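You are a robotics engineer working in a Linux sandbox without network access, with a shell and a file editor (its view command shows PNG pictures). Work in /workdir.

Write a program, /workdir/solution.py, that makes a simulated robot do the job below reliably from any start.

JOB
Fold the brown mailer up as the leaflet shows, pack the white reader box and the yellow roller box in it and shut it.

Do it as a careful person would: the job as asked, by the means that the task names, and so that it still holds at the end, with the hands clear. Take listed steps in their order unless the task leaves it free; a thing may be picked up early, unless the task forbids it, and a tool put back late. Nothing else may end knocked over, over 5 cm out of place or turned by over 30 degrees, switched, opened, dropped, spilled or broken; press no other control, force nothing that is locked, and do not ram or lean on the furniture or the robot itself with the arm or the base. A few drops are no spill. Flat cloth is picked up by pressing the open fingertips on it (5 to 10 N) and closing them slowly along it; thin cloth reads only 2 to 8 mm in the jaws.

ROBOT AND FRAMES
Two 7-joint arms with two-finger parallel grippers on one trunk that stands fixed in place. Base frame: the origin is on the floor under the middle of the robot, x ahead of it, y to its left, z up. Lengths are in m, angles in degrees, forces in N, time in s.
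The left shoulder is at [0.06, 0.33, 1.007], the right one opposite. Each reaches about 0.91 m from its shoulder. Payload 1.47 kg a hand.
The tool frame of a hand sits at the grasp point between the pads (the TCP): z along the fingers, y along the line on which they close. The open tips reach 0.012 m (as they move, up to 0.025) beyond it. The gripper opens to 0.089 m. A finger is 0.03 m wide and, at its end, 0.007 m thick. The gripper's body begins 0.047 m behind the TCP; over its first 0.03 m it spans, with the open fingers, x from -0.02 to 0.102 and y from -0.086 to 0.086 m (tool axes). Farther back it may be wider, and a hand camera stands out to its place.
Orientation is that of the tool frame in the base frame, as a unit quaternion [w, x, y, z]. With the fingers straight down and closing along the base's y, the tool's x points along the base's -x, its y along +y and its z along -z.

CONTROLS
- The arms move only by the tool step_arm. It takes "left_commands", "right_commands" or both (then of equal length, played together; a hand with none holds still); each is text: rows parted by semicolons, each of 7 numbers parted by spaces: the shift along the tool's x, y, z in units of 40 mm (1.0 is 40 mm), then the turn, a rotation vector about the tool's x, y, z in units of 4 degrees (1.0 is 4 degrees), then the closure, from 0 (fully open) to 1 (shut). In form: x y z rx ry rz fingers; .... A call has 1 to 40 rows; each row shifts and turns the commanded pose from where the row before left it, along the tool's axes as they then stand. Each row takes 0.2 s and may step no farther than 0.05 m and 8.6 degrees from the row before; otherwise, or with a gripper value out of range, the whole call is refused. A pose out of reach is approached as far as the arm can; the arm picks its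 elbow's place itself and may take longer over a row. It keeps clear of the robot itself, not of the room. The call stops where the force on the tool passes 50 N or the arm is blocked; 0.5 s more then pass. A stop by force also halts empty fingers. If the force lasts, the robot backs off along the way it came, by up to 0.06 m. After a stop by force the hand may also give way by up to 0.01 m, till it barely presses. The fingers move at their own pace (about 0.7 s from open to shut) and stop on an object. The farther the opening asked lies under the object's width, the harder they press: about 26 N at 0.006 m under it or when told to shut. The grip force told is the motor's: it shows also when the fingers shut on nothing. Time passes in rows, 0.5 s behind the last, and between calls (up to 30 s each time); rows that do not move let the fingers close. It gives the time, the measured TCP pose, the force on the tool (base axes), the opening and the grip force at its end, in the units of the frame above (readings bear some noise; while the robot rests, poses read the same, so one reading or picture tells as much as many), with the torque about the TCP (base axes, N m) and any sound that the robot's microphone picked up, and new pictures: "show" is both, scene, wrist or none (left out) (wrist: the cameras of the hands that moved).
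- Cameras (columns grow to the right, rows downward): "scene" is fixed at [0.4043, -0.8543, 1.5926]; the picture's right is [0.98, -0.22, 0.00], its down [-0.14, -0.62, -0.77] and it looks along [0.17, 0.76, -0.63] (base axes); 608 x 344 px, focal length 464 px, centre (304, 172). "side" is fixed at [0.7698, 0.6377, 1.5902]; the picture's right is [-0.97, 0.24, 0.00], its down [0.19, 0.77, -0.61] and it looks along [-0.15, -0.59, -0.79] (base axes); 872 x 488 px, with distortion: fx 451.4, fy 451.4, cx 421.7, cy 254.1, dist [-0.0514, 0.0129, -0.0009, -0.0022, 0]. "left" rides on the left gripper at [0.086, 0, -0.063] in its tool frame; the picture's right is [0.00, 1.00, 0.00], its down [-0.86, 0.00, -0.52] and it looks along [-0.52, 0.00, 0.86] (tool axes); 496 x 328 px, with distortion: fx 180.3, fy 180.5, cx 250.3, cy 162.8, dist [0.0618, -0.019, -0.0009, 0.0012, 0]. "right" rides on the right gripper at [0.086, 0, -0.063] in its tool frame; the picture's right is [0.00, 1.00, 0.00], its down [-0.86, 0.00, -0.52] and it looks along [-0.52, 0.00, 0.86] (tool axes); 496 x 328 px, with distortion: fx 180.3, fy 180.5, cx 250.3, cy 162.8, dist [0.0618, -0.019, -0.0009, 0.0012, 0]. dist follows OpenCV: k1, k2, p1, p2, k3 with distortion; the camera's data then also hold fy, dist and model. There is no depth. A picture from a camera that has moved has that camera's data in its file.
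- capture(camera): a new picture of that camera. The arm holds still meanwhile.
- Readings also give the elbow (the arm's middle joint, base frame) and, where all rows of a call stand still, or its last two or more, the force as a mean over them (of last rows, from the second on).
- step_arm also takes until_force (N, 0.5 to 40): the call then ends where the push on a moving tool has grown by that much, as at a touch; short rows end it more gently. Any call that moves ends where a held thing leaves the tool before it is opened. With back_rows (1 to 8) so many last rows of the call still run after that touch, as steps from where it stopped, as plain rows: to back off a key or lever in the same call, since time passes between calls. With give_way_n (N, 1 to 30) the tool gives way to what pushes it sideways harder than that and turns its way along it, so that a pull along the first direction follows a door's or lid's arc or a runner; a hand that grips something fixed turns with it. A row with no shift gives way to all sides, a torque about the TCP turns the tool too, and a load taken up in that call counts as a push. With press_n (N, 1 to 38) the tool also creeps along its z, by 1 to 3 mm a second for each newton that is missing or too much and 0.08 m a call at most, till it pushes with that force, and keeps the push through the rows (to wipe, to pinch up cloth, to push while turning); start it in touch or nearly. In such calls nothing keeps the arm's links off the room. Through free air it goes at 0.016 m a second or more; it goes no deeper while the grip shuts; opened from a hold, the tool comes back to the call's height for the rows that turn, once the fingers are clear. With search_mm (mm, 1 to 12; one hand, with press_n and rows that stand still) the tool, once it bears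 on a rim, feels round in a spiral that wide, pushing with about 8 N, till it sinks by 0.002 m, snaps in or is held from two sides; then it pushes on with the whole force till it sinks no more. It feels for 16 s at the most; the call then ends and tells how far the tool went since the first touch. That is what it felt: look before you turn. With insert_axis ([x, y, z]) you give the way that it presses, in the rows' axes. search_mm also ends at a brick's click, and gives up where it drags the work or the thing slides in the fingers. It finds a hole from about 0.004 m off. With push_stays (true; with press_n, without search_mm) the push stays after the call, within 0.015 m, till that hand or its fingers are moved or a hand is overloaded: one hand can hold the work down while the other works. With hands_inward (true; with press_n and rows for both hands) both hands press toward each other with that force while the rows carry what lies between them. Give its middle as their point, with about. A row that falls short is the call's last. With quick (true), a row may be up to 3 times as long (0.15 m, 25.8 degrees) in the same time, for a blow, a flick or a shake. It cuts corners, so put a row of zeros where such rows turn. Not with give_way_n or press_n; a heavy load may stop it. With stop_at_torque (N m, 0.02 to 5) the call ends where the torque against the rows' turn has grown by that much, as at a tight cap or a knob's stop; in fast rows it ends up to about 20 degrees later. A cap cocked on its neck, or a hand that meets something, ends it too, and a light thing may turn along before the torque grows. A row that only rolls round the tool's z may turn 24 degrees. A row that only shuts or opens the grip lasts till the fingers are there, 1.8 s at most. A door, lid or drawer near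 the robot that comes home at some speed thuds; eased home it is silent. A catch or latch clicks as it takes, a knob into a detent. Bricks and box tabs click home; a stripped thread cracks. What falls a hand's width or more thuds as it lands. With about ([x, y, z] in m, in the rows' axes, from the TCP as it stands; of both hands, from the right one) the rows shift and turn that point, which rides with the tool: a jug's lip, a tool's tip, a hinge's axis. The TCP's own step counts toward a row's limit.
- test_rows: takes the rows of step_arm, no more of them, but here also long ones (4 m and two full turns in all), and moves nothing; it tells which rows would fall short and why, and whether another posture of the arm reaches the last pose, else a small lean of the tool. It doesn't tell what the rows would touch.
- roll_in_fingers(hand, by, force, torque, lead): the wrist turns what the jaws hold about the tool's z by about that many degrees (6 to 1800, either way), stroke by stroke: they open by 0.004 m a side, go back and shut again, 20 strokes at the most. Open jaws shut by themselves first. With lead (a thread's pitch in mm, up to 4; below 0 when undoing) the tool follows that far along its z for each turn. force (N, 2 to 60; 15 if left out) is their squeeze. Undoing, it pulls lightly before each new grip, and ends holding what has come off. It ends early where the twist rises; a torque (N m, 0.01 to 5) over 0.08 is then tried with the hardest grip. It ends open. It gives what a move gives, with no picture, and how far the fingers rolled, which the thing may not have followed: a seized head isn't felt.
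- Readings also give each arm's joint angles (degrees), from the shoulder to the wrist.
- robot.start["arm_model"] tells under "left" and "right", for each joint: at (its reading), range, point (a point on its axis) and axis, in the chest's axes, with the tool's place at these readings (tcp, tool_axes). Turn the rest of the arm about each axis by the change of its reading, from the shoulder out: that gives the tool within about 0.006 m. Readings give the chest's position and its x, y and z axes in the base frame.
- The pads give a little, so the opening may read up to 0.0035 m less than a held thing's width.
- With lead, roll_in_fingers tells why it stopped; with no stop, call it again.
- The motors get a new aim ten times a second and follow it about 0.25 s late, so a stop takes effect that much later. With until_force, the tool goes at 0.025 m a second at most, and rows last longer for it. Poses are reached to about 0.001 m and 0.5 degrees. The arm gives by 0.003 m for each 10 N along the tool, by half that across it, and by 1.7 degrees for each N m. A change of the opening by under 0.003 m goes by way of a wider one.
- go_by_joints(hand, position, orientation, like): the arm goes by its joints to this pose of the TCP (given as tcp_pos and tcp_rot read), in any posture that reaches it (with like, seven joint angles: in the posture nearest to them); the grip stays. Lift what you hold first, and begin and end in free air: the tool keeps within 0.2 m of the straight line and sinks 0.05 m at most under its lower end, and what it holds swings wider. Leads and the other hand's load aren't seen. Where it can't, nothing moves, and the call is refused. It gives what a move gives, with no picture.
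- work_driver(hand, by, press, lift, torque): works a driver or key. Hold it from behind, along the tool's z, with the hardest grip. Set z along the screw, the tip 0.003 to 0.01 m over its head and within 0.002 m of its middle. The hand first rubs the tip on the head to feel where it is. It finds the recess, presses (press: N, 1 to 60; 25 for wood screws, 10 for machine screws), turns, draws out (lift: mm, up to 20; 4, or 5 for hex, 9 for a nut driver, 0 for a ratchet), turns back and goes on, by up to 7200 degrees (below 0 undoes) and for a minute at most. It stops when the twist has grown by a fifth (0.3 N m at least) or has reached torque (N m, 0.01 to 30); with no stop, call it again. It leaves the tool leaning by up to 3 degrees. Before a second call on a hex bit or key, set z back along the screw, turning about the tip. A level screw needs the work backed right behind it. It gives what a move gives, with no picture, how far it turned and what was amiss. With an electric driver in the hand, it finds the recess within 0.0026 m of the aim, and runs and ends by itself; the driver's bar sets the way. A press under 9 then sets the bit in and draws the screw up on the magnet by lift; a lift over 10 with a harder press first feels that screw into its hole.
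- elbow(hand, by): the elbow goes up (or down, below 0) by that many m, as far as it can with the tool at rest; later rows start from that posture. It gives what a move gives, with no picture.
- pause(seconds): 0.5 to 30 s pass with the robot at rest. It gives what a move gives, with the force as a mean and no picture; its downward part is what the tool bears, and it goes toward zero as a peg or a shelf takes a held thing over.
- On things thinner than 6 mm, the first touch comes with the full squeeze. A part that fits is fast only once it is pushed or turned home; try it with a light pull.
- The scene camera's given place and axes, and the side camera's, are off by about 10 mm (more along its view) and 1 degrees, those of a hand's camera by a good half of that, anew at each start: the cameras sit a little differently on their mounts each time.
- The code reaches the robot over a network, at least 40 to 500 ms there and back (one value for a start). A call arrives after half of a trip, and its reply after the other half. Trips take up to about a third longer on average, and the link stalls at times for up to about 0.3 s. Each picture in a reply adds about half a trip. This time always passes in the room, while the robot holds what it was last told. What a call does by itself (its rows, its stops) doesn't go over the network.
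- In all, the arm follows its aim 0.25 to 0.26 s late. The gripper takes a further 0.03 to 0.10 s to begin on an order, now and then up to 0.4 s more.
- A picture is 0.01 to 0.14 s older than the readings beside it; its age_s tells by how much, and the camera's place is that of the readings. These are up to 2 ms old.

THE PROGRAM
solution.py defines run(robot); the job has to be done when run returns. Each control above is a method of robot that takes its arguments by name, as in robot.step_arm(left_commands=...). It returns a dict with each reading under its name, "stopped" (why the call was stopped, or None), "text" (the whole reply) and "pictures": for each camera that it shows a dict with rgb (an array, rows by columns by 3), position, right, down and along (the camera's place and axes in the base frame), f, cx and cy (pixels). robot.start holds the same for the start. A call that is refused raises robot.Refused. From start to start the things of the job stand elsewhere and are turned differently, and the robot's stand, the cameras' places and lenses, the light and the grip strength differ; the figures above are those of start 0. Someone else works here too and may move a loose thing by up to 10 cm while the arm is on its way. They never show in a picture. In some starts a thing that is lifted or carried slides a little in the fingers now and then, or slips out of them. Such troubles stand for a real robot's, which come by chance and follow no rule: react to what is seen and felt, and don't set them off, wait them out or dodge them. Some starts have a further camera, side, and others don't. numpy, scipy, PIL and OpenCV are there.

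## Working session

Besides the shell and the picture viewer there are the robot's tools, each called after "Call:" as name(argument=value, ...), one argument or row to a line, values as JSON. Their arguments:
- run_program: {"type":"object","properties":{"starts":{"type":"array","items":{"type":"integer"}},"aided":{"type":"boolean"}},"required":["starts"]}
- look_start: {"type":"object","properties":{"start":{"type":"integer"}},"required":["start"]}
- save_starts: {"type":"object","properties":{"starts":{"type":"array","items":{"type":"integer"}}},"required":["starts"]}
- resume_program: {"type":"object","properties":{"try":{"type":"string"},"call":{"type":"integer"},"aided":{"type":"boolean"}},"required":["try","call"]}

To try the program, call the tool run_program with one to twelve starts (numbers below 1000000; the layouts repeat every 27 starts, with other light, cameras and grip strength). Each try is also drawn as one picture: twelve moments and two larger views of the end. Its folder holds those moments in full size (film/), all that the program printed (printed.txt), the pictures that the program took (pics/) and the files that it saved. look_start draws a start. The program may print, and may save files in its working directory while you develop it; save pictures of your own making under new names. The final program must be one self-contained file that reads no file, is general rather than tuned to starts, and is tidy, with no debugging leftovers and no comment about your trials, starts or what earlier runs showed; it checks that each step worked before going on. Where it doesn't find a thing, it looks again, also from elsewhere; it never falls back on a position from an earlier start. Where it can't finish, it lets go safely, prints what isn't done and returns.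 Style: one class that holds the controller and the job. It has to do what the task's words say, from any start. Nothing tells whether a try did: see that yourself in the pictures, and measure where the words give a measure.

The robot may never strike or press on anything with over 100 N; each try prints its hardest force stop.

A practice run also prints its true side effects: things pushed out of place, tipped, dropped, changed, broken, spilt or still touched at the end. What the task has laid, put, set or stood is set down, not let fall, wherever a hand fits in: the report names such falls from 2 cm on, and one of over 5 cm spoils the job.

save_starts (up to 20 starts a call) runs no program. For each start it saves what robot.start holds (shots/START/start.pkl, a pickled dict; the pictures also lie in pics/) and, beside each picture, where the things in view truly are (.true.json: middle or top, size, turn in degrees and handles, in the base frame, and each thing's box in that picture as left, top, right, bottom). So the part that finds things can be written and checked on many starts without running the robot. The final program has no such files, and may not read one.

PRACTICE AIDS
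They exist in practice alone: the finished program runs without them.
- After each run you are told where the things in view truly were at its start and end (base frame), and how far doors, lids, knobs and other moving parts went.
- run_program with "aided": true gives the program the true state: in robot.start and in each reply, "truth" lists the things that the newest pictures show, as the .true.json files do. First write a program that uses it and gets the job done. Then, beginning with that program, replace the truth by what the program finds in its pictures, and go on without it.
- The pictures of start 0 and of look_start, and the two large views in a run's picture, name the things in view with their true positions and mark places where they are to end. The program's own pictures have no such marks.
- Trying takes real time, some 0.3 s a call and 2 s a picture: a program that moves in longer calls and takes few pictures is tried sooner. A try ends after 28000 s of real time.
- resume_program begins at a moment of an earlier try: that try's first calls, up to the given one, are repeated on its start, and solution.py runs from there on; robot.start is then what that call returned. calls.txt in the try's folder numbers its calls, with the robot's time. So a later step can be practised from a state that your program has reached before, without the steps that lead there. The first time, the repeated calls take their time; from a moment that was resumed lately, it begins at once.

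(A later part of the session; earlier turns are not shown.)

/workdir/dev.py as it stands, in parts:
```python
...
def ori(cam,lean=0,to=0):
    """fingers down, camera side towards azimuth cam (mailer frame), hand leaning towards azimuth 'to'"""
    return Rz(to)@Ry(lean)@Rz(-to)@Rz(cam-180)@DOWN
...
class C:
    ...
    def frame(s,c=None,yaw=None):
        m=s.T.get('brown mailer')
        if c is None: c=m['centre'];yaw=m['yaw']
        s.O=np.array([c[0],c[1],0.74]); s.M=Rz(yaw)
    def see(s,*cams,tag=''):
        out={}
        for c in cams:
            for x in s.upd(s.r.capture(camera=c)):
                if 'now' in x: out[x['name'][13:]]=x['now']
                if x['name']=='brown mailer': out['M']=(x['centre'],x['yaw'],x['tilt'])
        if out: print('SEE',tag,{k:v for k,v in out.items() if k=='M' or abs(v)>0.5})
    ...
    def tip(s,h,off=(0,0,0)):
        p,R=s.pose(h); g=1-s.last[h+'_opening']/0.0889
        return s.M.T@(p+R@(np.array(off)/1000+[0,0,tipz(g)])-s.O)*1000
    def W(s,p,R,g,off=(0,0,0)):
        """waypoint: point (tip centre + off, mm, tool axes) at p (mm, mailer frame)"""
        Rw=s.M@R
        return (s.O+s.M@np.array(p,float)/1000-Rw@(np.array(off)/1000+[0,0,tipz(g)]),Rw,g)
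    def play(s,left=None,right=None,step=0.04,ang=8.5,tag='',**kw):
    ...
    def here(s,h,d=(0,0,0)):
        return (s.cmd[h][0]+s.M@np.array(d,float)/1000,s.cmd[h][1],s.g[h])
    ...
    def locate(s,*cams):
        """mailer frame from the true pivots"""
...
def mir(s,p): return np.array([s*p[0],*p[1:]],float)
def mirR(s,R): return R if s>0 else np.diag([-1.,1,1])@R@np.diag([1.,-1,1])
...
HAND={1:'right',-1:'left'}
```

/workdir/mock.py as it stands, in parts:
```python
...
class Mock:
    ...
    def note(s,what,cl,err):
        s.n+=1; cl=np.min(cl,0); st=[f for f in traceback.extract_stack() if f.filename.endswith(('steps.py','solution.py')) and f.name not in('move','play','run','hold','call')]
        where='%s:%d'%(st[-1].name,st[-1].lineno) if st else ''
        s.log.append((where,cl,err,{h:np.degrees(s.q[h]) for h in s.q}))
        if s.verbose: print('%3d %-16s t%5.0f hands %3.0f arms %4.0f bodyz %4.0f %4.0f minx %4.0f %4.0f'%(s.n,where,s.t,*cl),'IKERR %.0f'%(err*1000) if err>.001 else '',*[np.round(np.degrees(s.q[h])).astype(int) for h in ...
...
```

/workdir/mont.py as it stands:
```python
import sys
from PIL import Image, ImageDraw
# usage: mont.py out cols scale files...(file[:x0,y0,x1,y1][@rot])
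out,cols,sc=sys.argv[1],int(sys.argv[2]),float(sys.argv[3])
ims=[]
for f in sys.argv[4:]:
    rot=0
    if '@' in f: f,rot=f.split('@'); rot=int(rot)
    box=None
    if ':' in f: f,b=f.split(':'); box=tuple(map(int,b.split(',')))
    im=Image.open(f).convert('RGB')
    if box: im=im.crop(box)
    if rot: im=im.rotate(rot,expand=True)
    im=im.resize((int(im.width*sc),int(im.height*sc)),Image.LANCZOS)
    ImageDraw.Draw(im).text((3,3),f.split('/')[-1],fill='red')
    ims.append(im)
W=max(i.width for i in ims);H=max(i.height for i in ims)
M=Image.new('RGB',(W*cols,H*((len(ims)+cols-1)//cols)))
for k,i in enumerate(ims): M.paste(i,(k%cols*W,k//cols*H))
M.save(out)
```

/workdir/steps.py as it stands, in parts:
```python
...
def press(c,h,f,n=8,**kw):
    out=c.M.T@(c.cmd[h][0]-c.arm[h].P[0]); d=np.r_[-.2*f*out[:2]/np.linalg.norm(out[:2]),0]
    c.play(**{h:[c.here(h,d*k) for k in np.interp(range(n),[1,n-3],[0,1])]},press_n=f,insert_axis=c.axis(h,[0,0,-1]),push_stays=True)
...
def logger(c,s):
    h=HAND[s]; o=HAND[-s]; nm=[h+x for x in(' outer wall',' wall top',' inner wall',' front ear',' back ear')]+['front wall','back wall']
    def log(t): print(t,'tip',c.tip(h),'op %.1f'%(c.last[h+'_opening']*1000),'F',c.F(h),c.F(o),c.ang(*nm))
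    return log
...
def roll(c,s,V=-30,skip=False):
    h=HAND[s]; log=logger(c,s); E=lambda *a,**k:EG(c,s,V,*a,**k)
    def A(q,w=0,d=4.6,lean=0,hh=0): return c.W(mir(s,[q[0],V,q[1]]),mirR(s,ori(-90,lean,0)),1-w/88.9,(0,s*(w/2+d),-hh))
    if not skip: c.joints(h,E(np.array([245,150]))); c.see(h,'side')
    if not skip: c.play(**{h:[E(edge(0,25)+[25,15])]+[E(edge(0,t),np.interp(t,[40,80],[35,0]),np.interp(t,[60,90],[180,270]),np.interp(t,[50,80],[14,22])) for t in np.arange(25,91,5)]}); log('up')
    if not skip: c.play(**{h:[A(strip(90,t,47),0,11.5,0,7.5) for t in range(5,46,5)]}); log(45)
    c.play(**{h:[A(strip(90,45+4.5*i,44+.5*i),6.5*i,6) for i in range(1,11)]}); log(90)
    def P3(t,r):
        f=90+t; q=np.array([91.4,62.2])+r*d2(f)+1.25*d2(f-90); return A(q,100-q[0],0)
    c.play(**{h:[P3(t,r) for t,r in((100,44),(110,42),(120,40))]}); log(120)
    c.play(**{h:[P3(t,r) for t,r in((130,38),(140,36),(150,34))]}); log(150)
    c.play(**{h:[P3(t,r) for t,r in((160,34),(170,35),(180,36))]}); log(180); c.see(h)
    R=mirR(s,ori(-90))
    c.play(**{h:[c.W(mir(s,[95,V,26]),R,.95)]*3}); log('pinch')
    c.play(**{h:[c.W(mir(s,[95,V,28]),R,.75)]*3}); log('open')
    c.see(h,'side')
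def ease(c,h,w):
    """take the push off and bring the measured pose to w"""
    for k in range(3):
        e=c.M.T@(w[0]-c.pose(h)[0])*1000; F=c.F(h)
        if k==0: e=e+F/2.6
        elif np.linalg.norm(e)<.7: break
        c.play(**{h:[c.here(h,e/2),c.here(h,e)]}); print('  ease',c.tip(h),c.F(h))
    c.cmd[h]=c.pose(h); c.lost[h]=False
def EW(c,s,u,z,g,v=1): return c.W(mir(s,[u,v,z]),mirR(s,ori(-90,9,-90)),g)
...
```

View /workdir/runs/038_start25/film.png

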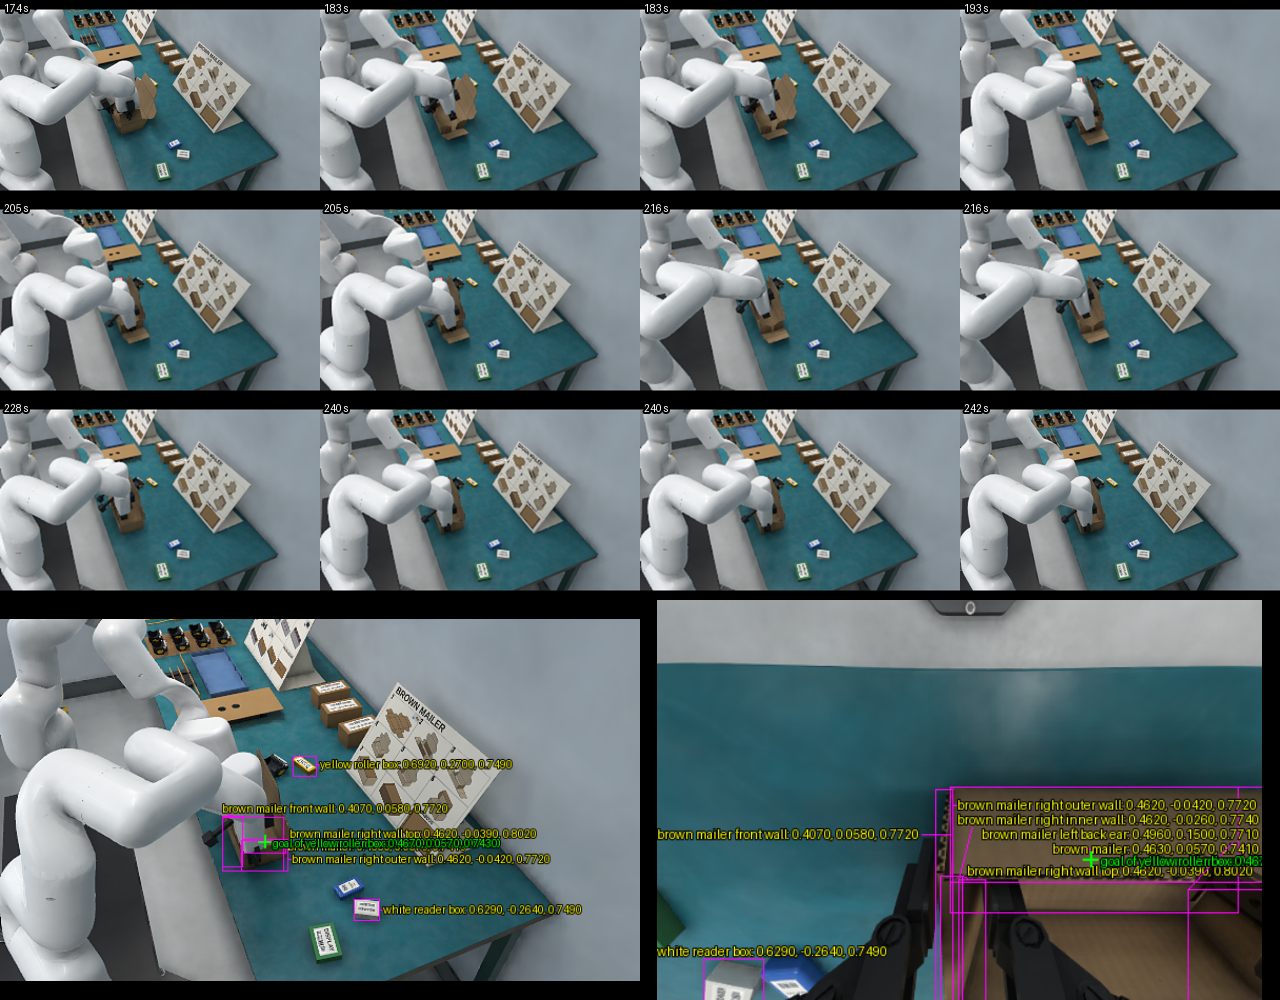

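```bash
cd /workdir
cat > solution.py <<'E'
import sys; sys.path.insert(0,'/workdir')
from steps import *
def run(robot):
    c=C(robot); c.verbose=False; c.frame([.463,.057],-90.7); c.g['left']=1; c.g['right']=.75
    s=1;h='right';V=-30; log=logger(c,s); R=mirR(s,ori(-90))
    P=lambda w,z,g=None:c.W(mir(s,[100.5-w/2,V,z]),R,1-w/88.9 if g is None else g)
    c.play(right=[P(30,30),P(36,26),P(36,18),P(36,11)]); log('deep')
    c.play(right=[P(31,11),P(26,11),P(21,12)]); log('21')
    c.play(right=[P(17,13),P(13,14),P(10,15)]); log('10')
    c.play(right=[P(10,15,1),P(10,17,1),P(10,17,1)]); log('shut')
    c.play(right=[P(10,14,1),P(10,12,1),P(10,12,1)]); log('down')
    c.play(right=[P(10,13,.7)]*3); log('open')
    c.see(h,'side')
E
```

```text
(no output)
```

Call:
resume_program(
  try="038_start25",
  call=116,
  aided=true,
)

```text
start 25: the program ran to its end; ended at 252 s after 8 calls; force stops 0; side effects: spares is still touched; spares left front ear is still touched; spares left back ear is still touched; spares left side is still touched; picture: runs/039_start25/film.png
truly, at the start (base frame, m): brown mailer middle [0.459, 0.057, 0.741], turned -91.0 degrees; white reader box middle [0.629, -0.264, 0.749], turned 149.0 degrees; brown mailer inside top [0.463, 0.057, 0.743], turned -91.0 degrees; yellow roller box middle [0.692, 0.27, 0.749], turned 108.0 degrees; brown mailer left inner wall middle [0.461, 0.253, 0.741], turned to 0.0 degrees (shut 90.0, open 0.0); brown mailer left wall top middle [0.461, 0.22, 0.741], turned to 0.0 degrees (shut 90.0, open 0.0); brown mailer left outer wall middle [0.461, 0.186, 0.741], turned to -0.0 degrees (shut 90.0, open 0.0); brown mailer left front ear middle [0.375, 0.178, 0.741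], turned to -0.0 degrees (shut 90.0, open 0.0); red keypad box middle [0.508, 0.344, 0.749], turned -99.0 degrees; brown mailer left back ear middle [0.546, 0.176, 0.741], turned to 0.0 degrees (shut 90.0, open 0.0); spare printer module middle [0.607, 0.294, 0.756], turned -68.0 degrees; brown mailer front wall middle [0.373, 0.058, 0.741], turned to 0.0 degrees (shut 90.0, open 0.0); brown mailer right inner wall middle [0.458, -0.139, 0.741], turned to 0.0 degrees (shut 90.0, open 0.0); brown mailer right wall top middle [0.458, -0.106, 0.741], turned to 0.0 degrees (shut 90.0, open 0.0); brown mailer left lid wing middle [0.633, 0.165, 0.741], turned to 0.0 degrees (shut 90.0, open 0.0); brown mailer back wall middle [0.547, 0.056, 0.741], turned to -0.0 degrees (shut 90.0, open 0.0)
truly, at the end (base frame, m): brown mailer middle [0.46, 0.056, 0.742], turned -91.0 degrees; white reader box middle [0.629, -0.264, 0.749], turned 149.0 degrees; brown mailer inside top [0.464, 0.056, 0.743], turned -91.0 degrees; yellow roller box middle [0.692, 0.27, 0.749], turned 108.0 degrees; brown mailer right front ear middle [0.426, -0.038, 0.772], turned to 89.5 degrees (shut 90.0, open 0.0); brown mailer right inner wall middle [0.458, -0.035, 0.774], turned to 101.1 degrees (shut 90.0, open 0.0); brown mailer right outer wall middle [0.458, -0.042, 0.773], turned to 89.7 degrees (shut 90.0, open 0.0); brown mailer left front ear middle [0.43, 0.15, 0.771], turned to 93.9 degrees (shut 90.0, open 0.0); brown mailer left back ear middle [0.494, 0.149, 0.771], turned to 93.3 degrees (shut 90.0, open 0.0); brown mailer left outer wall middle [0.463, 0.181, 0.757], turned to 29.8 degrees (shut 90.0, open 0.0); brown mailer right wall top middle [0.458, -0.039, 0.804], turned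 to 78.1 degrees (shut 90.0, open 0.0); brown mailer right back ear middle [0.49, -0.039, 0.771], turned to 89.5 degrees (shut 90.0, open 0.0); brown mailer left wall top middle [0.463, 0.211, 0.773], turned to 0.4 degrees (shut 90.0, open 0.0); brown mailer left inner wall middle [0.464, 0.239, 0.79], turned to 0.6 degrees (shut 90.0, open 0.0); brown mailer front wall middle [0.403, 0.058, 0.772], turned to 88.4 degrees (shut 90.0, open 0.0); brown mailer left lid wing middle [0.515, 0.165, 0.858], turned to 0.5 degrees (shut 90.0, open 0.0)
truly, parts that move: brown mailer left inner wall turns from 90 (shut) to 0 (open) degrees: 0 at the start, -0.4 to 7.8 on the way, 0.6 at the end; brown mailer left wall top turns from 90 (shut) to 0 (open) degrees: 0 at the start, -0.3 to 8.7 on the way, 0.4 at the end; brown mailer left outer wall turns from 90 (shut) to 0 (open) degrees: -0 at the start, -0.1 to 90.7 on the way, 29.8 at the end; brown mailer left front ear turns from 90 (shut) to 0 (open) degrees: -0 at the start, -18.8 to 145.3 on the way, 93.9 at the end; brown mailer left back ear turns from 90 (shut) to 0 (open) degrees: 0 at the start, -6.2 to 150.7 on the way, 93.3 at the end; brown mailer front wall turns from 90 (shut) to 0 (open) degrees: 0 at the start, 0 to 144.2 on the way, 88.4 at the end; brown mailer right inner wall turns from 90 (shut) to 0 (open) degrees: 0 at the start, 0 to 109.7 on the way, 101.1 at the end; brown mailer right wall top turns from 90 (shut) to 0 (open) degrees: 0 at the start, 0 to 99.5 on the way, 78.1 at the end
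deep tip [ 85.1 -29.7  10.2] op 36.0 F [-0.2 -0.8  0.2] [-1.2  0.3 20.6] [88.9, 97.9, 57.3, 89.4, 89.4, 88.4, None]
21 tip [ 88.1 -29.9  12.5] op 23.9 F [-4.6  1.6 -1.1] [-2.  -0.  21.4] [88.9, 88.6, 75.8, 89.4, 89.4, 88.4, None]
10 tip [ 94.8 -30.   14.4] op 10.3 F [-3.7  0.1 -1.7] [-2.1 -1.2 21.7] [89.9, 69.2, 109.7, 89.5, 89.5, 88.4, None]
shut tip [ 95.3 -30.1  15.3] op 9.0 F [-3.5  0.4 -3. ] [-2.7 -1.3 20.4] [89.9, 71.8, 108.3, 89.5, 89.5, 88.4, None]
down tip [ 95.8 -30.   12.6] op 9.0 F [-1.1 -2.5  3.9] [-0.7 -1.1 20.5] [90.0, 72.2, 108.0, 89.5, 89.5, 88.4, None]
open tip [ 95.9 -30.   12.7] op 26.3 F [0.  0.  0.7] [-0.9 -0.3 21.2] [89.7, 77.7, 101.4, 89.5, 89.5, 88.4, None]
SEE  {'M': ([0.46, 0.056, 0.742], -91.0, 0), 'right front ear': 89.5, 'right inner wall': 101.2, 'right outer wall': 89.7, 'left front ear': 93.8, 'left back ear': 93.3, 'left outer wall': 29.8, 'right wall top': 78.0, 'right back ear': 89.5, 'left inner wall': 0.6, 'front wall': 88.4}
```

```bash
cd /workdir && ls runs/039_start25/pics | tail -4; python mont.py v/a.png 2 2 $(ls runs/039_start25/pics/*right.png | tail -1) $(ls runs/039_start25/pics/*side.png | tail -1):300,100,650,400
```

```text
153_right.json
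153_right.png
154_side.json
154_side.png
```

View /workdir/v/a.png

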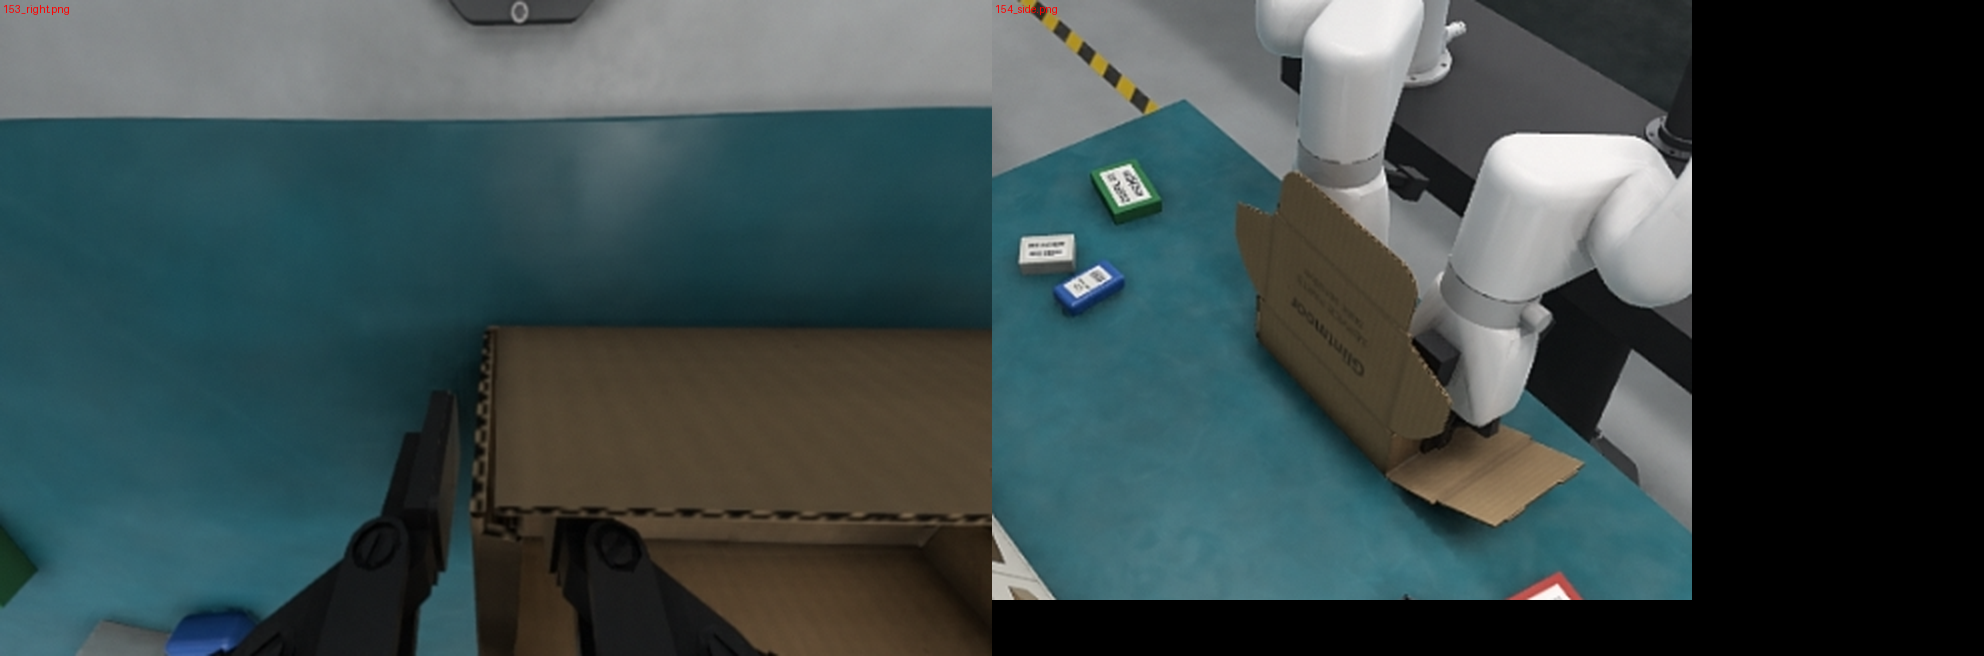

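```bash
cd /workdir
python - <<'E'
s=open('steps.py').read()
a=s.index("    c.play(**{h:[P3(t,r) for t,r in((100,44)"); b=s.index("def ease")
s=s[:a]+'''    c.play(**{h:[P3(t,r) for t,r in((100,48),(110,48),(120,48),(130,50),(140,52),(150,53),(160,53),(170,51),(180,49))]}); log(180)
    R=mirR(s,ori(-90))
    c.play(**{h:[c.W(mir(s,[95,V,14]),R,1)]*2}); log('pinch')
    seat(c,s,V)
def seat(c,s,V=-30):
    h=HAND[s]; log=logger(c,s); R=mirR(s,ori(-90)); W=lambda z,g,v=V:c.W(mir(s,[95,v,z]),R,g)
    c.play(**{h:[W(14,.7),W(14,.7),W(45,.7),W(80,.7),W(80,1,-10),W(72,1,-10),W(68,1,-10)]}); log('above')
    press(c,h,25,8); log('pressed'); print(c.last['text'][-300:])
    c.play(**{h:[c.here(h,[0,0,15]),W(85,1,-10)]}); log('released'); c.see(h,'side')
def wallhold(c,s,V=-10):
    h=HAND[s]; log=logger(c,s); R=mirR(s,ori(-90,9,-90)); W=lambda z,g:c.W(mir(s,[95,V,z]),R,g)
    c.play(**{h:[W(90,.7),W(90,.7),W(50,.7),W(20,.7),W(20,1),W(20,1)]}); press(c,h,20,6); log('wallhold')
def unlock(c,s):
    h=HAND[s]; p=c.tip(h); W=lambda u,z,g,v=p[1]:EW(c,s,u,z,g,v)
    c.play(**{h:[W(s*p[0],p[2]+1,1),W(s*p[0],p[2]+2,.9),W(94,20,.85),W(99,40,.75),W(100,110,.75),W(130,150,1,-30)]})
'''+s[b:]
open('steps.py','w').write(s)
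E
cat > solution.py <<'E'
import sys; sys.path.insert(0,'/workdir')
from steps import *
def run(robot):
    c=C(robot); c.verbose=False; c.frame([.460,.056],-90.7); c.g['left']=1; c.g['right']=.7
    c.locate('side')
    seat(c,1); wallhold(c,1); unlock(c,-1); roll(c,-1)
E
cat m2.py; cat mock.py | head -80
```

```text
import sys; sys.path.insert(0,'/workdir')
from mock import Mock
import numpy as np, dev, steps, solution
from steps import *
from dev import *
r=Mock()
steps.print=dev.print=lambda *a,**k:None
c=C(r); c.verbose=False; c.frame([.46,.057],-90); r.verbose=False
for f in sys.argv[1:]: eval(f)
r.verbose=True; r.start={**r.start,**r.reply()}
solution.run(r)
"""kinematic stand-in for the robot: reports hand-hand / hand-table clearance, reach and joint limits per call"""
import numpy as np, pickle, sys, traceback
from scipy.spatial.transform import Rotation as Rot
from scipy.spatial import cKDTree
from kin import Arm
def boxpts(x,y,z,d=7):
    g=[np.linspace(a,b,max(2,int(np.ceil((b-a)/d))+1)) for a,b in(x,y,z)]
    P=np.stack(np.meshgrid(*g,indexing='ij'),-1); m=np.zeros(P.shape[:3],bool)
    m[[0,-1]]=1;m[:,[0,-1]]=1;m[:,:,[0,-1]]=1
    return P[m]
BODY=np.vstack([boxpts((-29,29),(-52,52),(-80,-45)),boxpts((-37,37),(-50,50),(-150,-80)),boxpts((-58,-33),(-18,18),(-112,-77)),
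  boxpts((72,108),(-14,14),(-95,-60)),boxpts((37,58),(-5,5),(-122,-103)),boxpts((58,80),(-5,5),(-107,-88))])
def tipz(g):
    y=0.0889*(1-g)/2-0.0090
    return np.sqrt(0.055**2-y*y)-0.04204+0.012
def hand(g):
    w=44.45*(1-g); t=tipz(g)*1000; P=[BODY]
    for s in(1,-1):
        for B in (boxpts((-15,15),(w,w+4.6),(t-7.5,t),4),boxpts((-15,15),(w,w+11.5),(t-41,t-7.5),5),boxpts((-11,11),(w+4,w+22),(t-52,t-41)),boxpts((-9,9),(w+10,53+.77*w),(t-66-.2*w,t-52-.2*w))):
            P.append(B*[1,s,1])
    return np.vstack(P)/1000
def seg(a,b,r): n=int(np.linalg.norm(b-a)/.012)+2; return np.c_[np.linspace(a,b,n),np.full(n,r)]
def links(arm,q):
    p,R,P,A=arm.fk(q); z=R[:,2]
    A=A.copy(); A[4]*=-np.sign(A[4]@(P[3]-P[5])); side=P[5]+A[5]*.075*arm.sg
    return np.vstack([seg(p-.16*z,p-.25*z,.039),seg(p-.245*z,P[5],.041),seg(P[5],side,.040),seg(side,side-A[4]*.08,.032),seg(side-A[4]*.08,P[5]-A[4]*.18,.038),seg(P[5]-A[4]*.17,P[5]-A[4]*.34,.047),seg(P[5]-A[4]*.34,P[3],.055),seg(P[3],P[0],.06)])
class Refused(Exception): pass
class Mock:
    Refused=Refused
    def __init__(s,start=25,verbose=True):
        s.start=pickle.load(open(f'/workdir/shots/{start}/start.pkl','rb')); st=s.start; s.verbose=verbose
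        s.arm={h:Arm(st['arm_model'][h],np.array(st['chest position'])) for h in('left','right')}
        for h,a in s.arm.items(): a.sg=-1 if h=='right' else 1
        s.q={h:np.radians(st[h+'_joint angles']) for h in s.arm}; s.g={h:0. for h in s.arm}; s.t=0; s.n=0
        s.cmd={h:s.arm[h].fk(s.q[h])[:2] for h in s.arm}; s.log=[]; s.obst=None
    def reply(s):
        r=dict(stopped=None,text='',clock=round(s.t,1),pictures={})
        for h in s.arm:
            p,R=s.cmd[h]; q=Rot.from_matrix(R).as_quat()
            r.update({h+'_tcp_pos':list(p),h+'_tcp_rot':[q[3],*q[:3]],h+'_force':[0,0,0],h+'_moment':[0,0,0],h+'_opening':.0889*(1-s.g[h]),h+'_grip_force':0,h+'_joint angles':list(np.round(np.degrees(s.q[h]),1))})
        return r
    def clear(s):
        H={h:hand(s.g[h])@s.cmd[h][1].T+s.cmd[h][0] for h in s.arm}; L={h:links(s.arm[h],s.q[h]) for h in s.arm}
        T={h:cKDTree(H[h]) for h in H}
        d=T['left'].query(H['right'],distance_upper_bound=.1)[0].min()
        dl=min((T[a].query(L[b][:,:3])[0]-L[b][:,3]).min() for a,b in(('left','right'),('right','left')))
        dl=min(dl,(np.linalg.norm(L['left'][:,None,:3]-L['right'][None,:,:3],axis=2)-L['left'][:,None,3]-L['right'][None,:,3]).min())
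        n=len(BODY)
        return [min(d,.099)*1000,dl*1000]+[(min(H[h][:n,2].min(),(L[h][:,2]-L[h][:,3]).min())-.74)*1000 for h in H]+[(min(H[h][:,0].min(),(L[h][:30,0]-L[h][:30,3]).min()))*1000 for h in H]
    def note(s,what,cl,err):
        s.n+=1; cl=np.min(cl,0); st=[f for f in traceback.extract_stack() if f.filename.endswith(('steps.py','solution.py')) and f.name not in('move','play','run','hold','call')]
        where='%s:%d'%(st[-1].name,st[-1].lineno) if st else ''
        s.log.append((where,cl,err,{h:np.degrees(s.q[h]) for h in s.q}))
        if s.verbose: print('%3d %-16s t%5.0f hands %3.0f arms %4.0f bodyz %4.0f %4.0f minx %4.0f %4.0f'%(s.n,where,s.t,*cl),'IKERR %.0f'%(err*1000) if err>.001 else '',*[np.round(np.degrees(s.q[h])).astype(int) for h in what])
    def step_arm(s,**kw):
        rows={h:np.array([[float(x) for x in r.split()] for r in kw[h+'_commands'].split(';')]) for h in s.arm if kw.get(h+'_commands')}
        n=len(next(iter(rows.values()))); cl=[]; err=0
        for i in range(n):
            for h,r in rows.items():
                p,R=s.cmd[h]; assert np.linalg.norm(r[i,:3])<=1.2501 and np.linalg.norm(r[i,3:6])*4<=(24.01 if abs(r[i,:5]).max()<1e-4 else 8.601),r[i]
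                s.cmd[h]=(p+R@r[i,:3]*.04,R@Rot.from_rotvec(np.radians(r[i,3:6]*4)).as_matrix()); s.g[h]=r[i,6]
                s.q[h],e=s.arm[h].ik(*s.cmd[h],s.q[h],pref=s.q[h][2]*.8,it=25); err=max(err,e)
            if i%2==1 or i==n-1: cl.append(s.clear())
        s.t+=.2*n+.9; s.note(rows,cl,err); return s.reply()
    def go_by_joints(s,hand,position,orientation,like):
        o=orientation; s.cmd[hand]=(np.array(position),Rot.from_quat([*o[1:],o[0]]).as_matrix())
        s.q[hand],e=s.arm[hand].ik(*s.cmd[hand],np.radians(like)); s.t+=4; s.note([hand],[s.clear()],e); return s.reply()
    def capture(s,camera): return s.reply()
    def pause(s,seconds): return s.reply()
```

```bash
cd /workdir && python m2.py "c.joints('left',EW(c,-1,91,2.5,1))" "c.joints('right',c.W([95,-30,12],ori(-90),.7))" 2>&1 | tail -30
```

```text
  3 seat:134         t   10 hands  36 arms   89 bodyz   66   84 minx  318  321  [  37   14    0  124    0   43 -142]
  4 press:80         t   13 hands  56 arms   96 bodyz   66  137 minx  318  337  [  37   13    0  125    0   42 -142]
  5 seat:136         t   14 hands  66 arms   96 bodyz   66  154 minx  318  341  [  37   12    0  123    0   45 -142]
  6 wallhold:139     t   16 hands  40 arms   87 bodyz   66   84 minx  318  313  [  38   17    0  132  -13   25 -129]
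  7 press:80         t   19 hands  47 arms   98 bodyz   66   84 minx  318  314  [  38   16    0  133  -14   25 -129]
  8 unlock:142       t   21 hands  80 arms  101 bodyz   81   84 minx  281  314  [  23  -16    0  145   -5   43 -155]
  9 roll:122         t   25 hands  99 arms  267 bodyz  170   84 minx  265  314  [ -16   -4    0  139   38   63 -130]
 10 roll:123         t   30 hands  99 arms  116 bodyz   85   84 minx  270  314  [  24   -4    0  139    0   45 -157]
 11 roll:124         t   33 hands  72 arms   84 bodyz  158   84 minx  321  314  [  28    0    0  137    0   43 -153]
 12 roll:125         t   36 hands  55 arms   82 bodyz  128   84 minx  322  314  [  27    4    0  139    0   37 -154]
 13 roll:128         t   39 hands  45 arms   81 bodyz   82   84 minx  322  314  [  26   10    0  141    0   29 -155]
 14 roll:130         t   40 hands  86 arms  104 bodyz   83   84 minx  322  314  [  26   10    0  141    0   29 -155]
 15 seat:134         t   42 hands  76 arms  101 bodyz   84   84 minx  322  314  [  25    5    0  136    0   39 -156]
 16 press:80         t   45 hands  87 arms  103 bodyz  137   84 minx  336  314  [  25    4    0  137    0   39 -156]
 17 seat:136         t   46 hands  88 arms  102 bodyz  154   84 minx  341  314  [  25    3    0  135    0   42 -156]
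```

Call:
resume_program(
  try="039_start25",
  call=124,
  aided=true,
)

```text
start 25: the program ran to its end; ended at 293 s after 22 calls; force stops 0; side effects: spares right side is still touched; spares right inner is still touched; picture: runs/040_start25/film.png
truly, at the start (base frame, m): brown mailer middle [0.459, 0.057, 0.741], turned -91.0 degrees; white reader box middle [0.629, -0.264, 0.749], turned 149.0 degrees; brown mailer inside top [0.463, 0.057, 0.743], turned -91.0 degrees; yellow roller box middle [0.692, 0.27, 0.749], turned 108.0 degrees; brown mailer left inner wall middle [0.461, 0.253, 0.741], turned to 0.0 degrees (shut 90.0, open 0.0); brown mailer left wall top middle [0.461, 0.22, 0.741], turned to 0.0 degrees (shut 90.0, open 0.0); brown mailer left outer wall middle [0.461, 0.186, 0.741], turned to -0.0 degrees (shut 90.0, open 0.0); brown mailer left front ear middle [0.375, 0.178, 0.741], turned to -0.0 degrees (shut 90.0, open 0.0); red keypad box middle [0.508, 0.344, 0.749], turned -99.0 degrees; brown mailer left back ear middle [0.546, 0.176, 0.741], turned to 0.0 degrees (shut 90.0, open 0.0); spare printer module middle [0.607, 0.294, 0.756], turned -68.0 degrees; brown mailer front wall middle [0.373, 0.058, 0.741], turned to 0.0 degrees (shut 90.0, open 0.0); brown mailer right inner wall middle [0.458, -0.139, 0.741], turned to 0.0 degrees (shut 90.0, open 0.0); brown mailer right wall top middle [0.458, -0.106, 0.741], turned to 0.0 degrees (shut 90.0, open 0.0); brown mailer left lid wing middle [0.633, 0.165, 0.741], turned to 0.0 degrees (shut 90.0, open 0.0); brown mailer back wall middle [0.547, 0.056, 0.741], turned to -0.0 degrees (shut 90.0, open 0.0)
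truly, at the end (base frame, m): brown mailer middle [0.46, 0.057, 0.742], turned -91.0 degrees; white reader box middle [0.629, -0.264, 0.749], turned 149.0 degrees; brown mailer inside top [0.464, 0.057, 0.743], turned -91.0 degrees; yellow roller box middle [0.692, 0.27, 0.749], turned 108.0 degrees; brown mailer right inner wall middle [0.459, -0.035, 0.772], turned to 88.8 degrees (shut 90.0, open 0.0); brown mailer right outer wall middle [0.458, -0.041, 0.772], turned to 89.7 degrees (shut 90.0, open 0.0); brown mailer right wall top middle [0.459, -0.038, 0.802], turned to 91.7 degrees (shut 90.0, open 0.0); brown mailer right front ear middle [0.426, -0.037, 0.772], turned to 89.5 degrees (shut 90.0, open 0.0); brown mailer left wall top middle [0.462, 0.152, 0.804], turned to 69.5 degrees (shut 90.0, open 0.0); brown mailer right back ear middle [0.49, -0.038, 0.771], turned to 89.5 degrees (shut 90.0, open 0.0); brown mailer left inner wall middle [0.462, 0.148, 0.775], turned to 109.1 degrees (shut 90.0, open 0.0); brown mailer left outer wall middle [0.462, 0.156, 0.773], turned to 89.9 degrees (shut 90.0, open 0.0); brown mailer left front ear middle [0.43, 0.153, 0.772], turned to 89.5 degrees (shut 90.0, open 0.0); brown mailer left lid wing middle [0.516, 0.165, 0.859], turned to 0.4 degrees (shut 90.0, open 0.0); brown mailer right lid wing middle [0.512, -0.054, 0.858], turned to -1.4 degrees (shut 90.0, open 0.0); brown mailer front wall middle [0.403, 0.058, 0.772], turned to 87.9 degrees (shut 90.0, open 0.0)
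truly, parts that move: brown mailer left inner wall turns from 90 (shut) to 0 (open) degrees: 0 at the start, 0 to 109.3 on the way, 109.1 at the end; brown mailer left wall top turns from 90 (shut) to 0 (open) degrees: 0 at the start, 0 to 87.5 on the way, 69.5 at the end; brown mailer left outer wall turns from 90 (shut) to 0 (open) degrees: -0 at the start, -0 to 90.4 on the way, 89.9 at the end; brown mailer left front ear turns from 90 (shut) to 0 (open) degrees: -0 at the start, -0 to 94 on the way, 89.5 at the end; brown mailer left back ear turns from 90 (shut) to 0 (open) degrees: 0 at the start, 0 to 93.4 on the way, 89.5 at the end; brown mailer front wall turns from 90 (shut) to 0 (open) degrees: 0 at the start, 0 to 88.4 on the way, 87.9 at the end; brown mailer right inner wall turns from 90 (shut) to 0 (open) degrees: 0 at the start, 0 to 109.7 on the way, 88.8 at the end; brown mailer right wall top turns from 90 (shut) to 0 (open) degrees: 0 at the start, 0 to 97.9 on the way, 91.7 at the end
, 1.0]]
heard: click, click
released tip [100.4 -15.1  69.2] op 0.3 F [-0.   0.4  0.1] [-1.  -0.6 18.8] [89.5, 90.9, 88.4, 89.5, None, 88.4, 89.9]
SEE  {'M': ([0.46, 0.056, 0.742], -91.0, 0), 'left front ear': 93.9, 'left back ear': 93.3, 'right wall top': 90.9, 'left outer wall': 29.8, 'right outer wall': 89.5, 'right inner wall': 88.4, 'right front ear': 89.5, 'right lid wing': -1.4, 'left inner wall': 0.6, 'front wall': 88.4}
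wallhold tip [94.7 -8.6 19.1] op 9.7 F [ 5.5 -3.  19.9] [-1.6  0.2 21. ] [89.7, 91.5, 89.0, 89.5, None, 88.4, None]
like [ -16.1   -3.9   -0.   138.    37.8   63.4 -130. ] 5.1893158406408166e-08
joints left [-14.0, -4.1, -2.3, 138.3, 37.9, 63.2, -130.0] [-249.3  -30.5  130.4] 269.2
SEE  {'M': ([0.46, 0.057, 0.742], -91.0, 0), 'right inner wall': 89.0, 'right outer wall': 89.9, 'right wall top': 91.5, 'right front ear': 89.5, 'right lid wing': -1.4, 'front wall': 88.3, 'back wall': 89.8, 'left inner wall': 0.6, 'lid': 4.2}
up tip [-109.4  -30.7  106.3] op 0.0 F [0.4 0.  0.1] [ 5.2 -3.2 20.7] [88.5, 4.1, 3.5, 89.4, 89.4, 87.9, None]
45 tip [-77.9 -31.1  87.7] op 0.0 F [-2.8  0.3  0.4] [ 4.8 -1.8 19.7] [90.4, 37.7, 12.9, 90.0, 90.0, 87.9, None]
90 tip [-88.1 -31.   63.2] op 65.4 F [1.  0.2 2.1] [ 4.4 -2.  19.1] [87.2, 85.3, 10.1, 89.2, 89.3, 87.9, None]
180 tip [-90.5 -29.1  17.3] op 21.6 F [ 2.6  0.1 10. ] [ 4.7 -2.5 19.9] [88.9, 87.5, 77.4, 89.4, 89.4, 87.9, None]
pinch tip [-91.  -29.1  17.6] op 20.4 F [ 2.5 -0.4  9.3] [ 4.6 -2.1 20.1] [88.9, 83.6, 83.1, 89.4, 89.4, 87.9, None]
above tip [-94.6 -10.7  68. ] op 0.1 F [ 0.4 -0.4  0.5] [ 3.6 -0.4 19.4] [89.9, 69.4, 109.3, 89.5, 89.5, 87.9, None]
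pressed tip [-94.2 -10.7  65.3] op 0.1 F [-0.3 -2.9 26.2] [ 4.8 -0.7 21.1] [89.8, 69.9, 108.7, 89.5, 89.5, 87.9, None]
orce: 28.3
right_joint angles: [23.2, 17.6, 14.3, 131.7, -24.2, 25.1, -120.9]
right_elbow: [0.1821, -0.2676, 1.2705]
left joints allow a turn about the tool's z of: [20.0, -330.0]
chest position: [-0.0008, -0.0004, 1.0069]
chest axes: [[1.0, 0.0, 0.0008], [0.0, 1.0, 0.0002], [-0.0008, -0.0002, 1.0]]
released tip [-97.7 -14.2  71.5] op 0.1 F [-1.   0.3  0.1] [ 5.  -1.5 19. ] [89.9, 69.5, 109.1, 89.5, 89.5, 87.9, None]
SEE  {'M': ([0.46, 0.057, 0.742], -91.0, 0), 'right inner wall': 88.8, 'right outer wall': 89.7, 'right wall top': 91.7, 'right front ear': 89.5, 'left wall top': 69.5, 'right back ear': 89.5, 'left inner wall': 109.1, 'left outer wall': 89.9, 'left front ear': 89.5, 'left back ear': 89.5, 'right lid wing': -1.4}
```

```bash
cd /workdir; cut -c1-330 runs/040_start25/printed.txt
```

```text
LOC [0.46, 0.056, 0.742] -91.1 0 {'right front ear': 89.5, 'right inner wall': 101.0, 'right outer wall': 89.7, 'left front ear': 93.9, 'left back ear': 93.3, 'left outer wall': 29.8, 'right wall top': 78.2, 'left inner wall': 0.6, 'front wall': 88.4, 'back wall': 89.9, 'right lid wing': -1.5} t 251.9
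above tip [ 94.6 -10.4  68. ] op 0.3 F [ 0.5 -1.2 -0.4] [-0.5 -0.9 18.4] [89.6, 78.5, 100.7, 89.5, None, 88.4, 89.9]
   !! heard: click, click
pressed tip [92.8 -9.2 63.5] op 0.3 F [ 0.5 -3.5 25.4] [-0.5 -0.  21.3] [90.4, 91.5, 88.9, 90.0, None, 88.4, 89.9]
nt angles: [18.7, 14.9, 18.6, 124.3, -7.1, 40.8, -137.1]
right_elbow: [0.1716, -0.2736, 1.2784]
right joints allow a turn about the tool's z of: [360.0, -40.0]
chest position: [-0.0008, -0.0003, 1.0069]
chest axes: [[1.0, 0.0, 0.0008], [0.0, 1.0, 0.0001], [-0.0008, -0.0001, 1.0]]
heard: click, click
released tip [100.4 -15.1  69.2] op 0.3 F [-0.   0.4  0.1] [-1.  -0.6 18.8] [89.5, 90.9, 88.4, 89.5, None, 88.4, 89.9]
SEE  {'M': ([0.46, 0.056, 0.742], -91.0, 0), 'left front ear': 93.9, 'left back ear': 93.3, 'right wall top': 90.9, 'left outer wall': 29.8, 'right outer wall': 89.5, 'right inner wall': 88.4, 'right front ear': 89.5, 'right lid wing': -1.4, 'left inner wall': 0.6, 'front wall': 88.4}
wallhold tip [94.7 -8.6 19.1] op 9.7 F [ 5.5 -3.  19.9] [-1.6  0.2 21. ] [89.7, 91.5, 89.0, 89.5, None, 88.4, None]
like [ -16.1   -3.9   -0.   138.    37.8   63.4 -130. ] 5.1893158406408166e-08
joints left [-14.0, -4.1, -2.3, 138.3, 37.9, 63.2, -130.0] [-249.3  -30.5  130.4] 269.2
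SEE  {'M': ([0.46, 0.057, 0.742], -91.0, 0), 'right inner wall': 89.0, 'right outer wall': 89.9, 'right wall top': 91.5, 'right front ear': 89.5, 'right lid wing': -1.4, 'front wall': 88.3, 'back wall': 89.8, 'left inner wall': 0.6, 'lid': 4.2}
up tip [-109.4  -30.7  106.3] op 0.0 F [0.4 0.  0.1] [ 5.2 -3.2 20.7] [88.5, 4.1, 3.5, 89.4, 89.4, 87.9, None]
45 tip [-77.9 -31.1  87.7] op 0.0 F [-2.8  0.3  0.4] [ 4.8 -1.8 19.7] [90.4, 37.7, 12.9, 90.0, 90.0, 87.9, None]
90 tip [-88.1 -31.   63.2] op 65.4 F [1.  0.2 2.1] [ 4.4 -2.  19.1] [87.2, 85.3, 10.1, 89.2, 89.3, 87.9, None]
180 tip [-90.5 -29.1  17.3] op 21.6 F [ 2.6  0.1 10. ] [ 4.7 -2.5 19.9] [88.9, 87.5, 77.4, 89.4, 89.4, 87.9, None]
pinch tip [-91.  -29.1  17.6] op 20.4 F [ 2.5 -0.4  9.3] [ 4.6 -2.1 20.1] [88.9, 83.6, 83.1, 89.4, 89.4, 87.9, None]
above tip [-94.6 -10.7  68. ] op 0.1 F [ 0.4 -0.4  0.5] [ 3.6 -0.4 19.4] [89.9, 69.4, 109.3, 89.5, 89.5, 87.9, None]
pressed tip [-94.2 -10.7  65.3] op 0.1 F [-0.3 -2.9 26.2] [ 4.8 -0.7 21.1] [89.8, 69.9, 108.7, 89.5, 89.5, 87.9, None]
orce: 28.3
right_joint angles: [23.2, 17.6, 14.3, 131.7, -24.2, 25.1, -120.9]
right_elbow: [0.1821, -0.2676, 1.2705]
left joints allow a turn about the tool's z of: [20.0, -330.0]
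chest position: [-0.0008, -0.0004, 1.0069]
chest axes: [[1.0, 0.0, 0.0008], [0.0, 1.0, 0.0002], [-0.0008, -0.0002, 1.0]]
released tip [-97.7 -14.2  71.5] op 0.1 F [-1.   0.3  0.1] [ 5.  -1.5 19. ] [89.9, 69.5, 109.1, 89.5, 89.5, 87.9, None]
SEE  {'M': ([0.46, 0.057, 0.742], -91.0, 0), 'right inner wall': 88.8, 'right outer wall': 89.7, 'right wall top': 91.7, 'right front ear': 89.5, 'left wall top': 69.5, 'right back ear': 89.5, 'left inner wall': 109.1, 'left outer wall': 89.9, 'left front ear': 89.5, 'left back ear': 89.5, 'right lid wing': -1.4}
```

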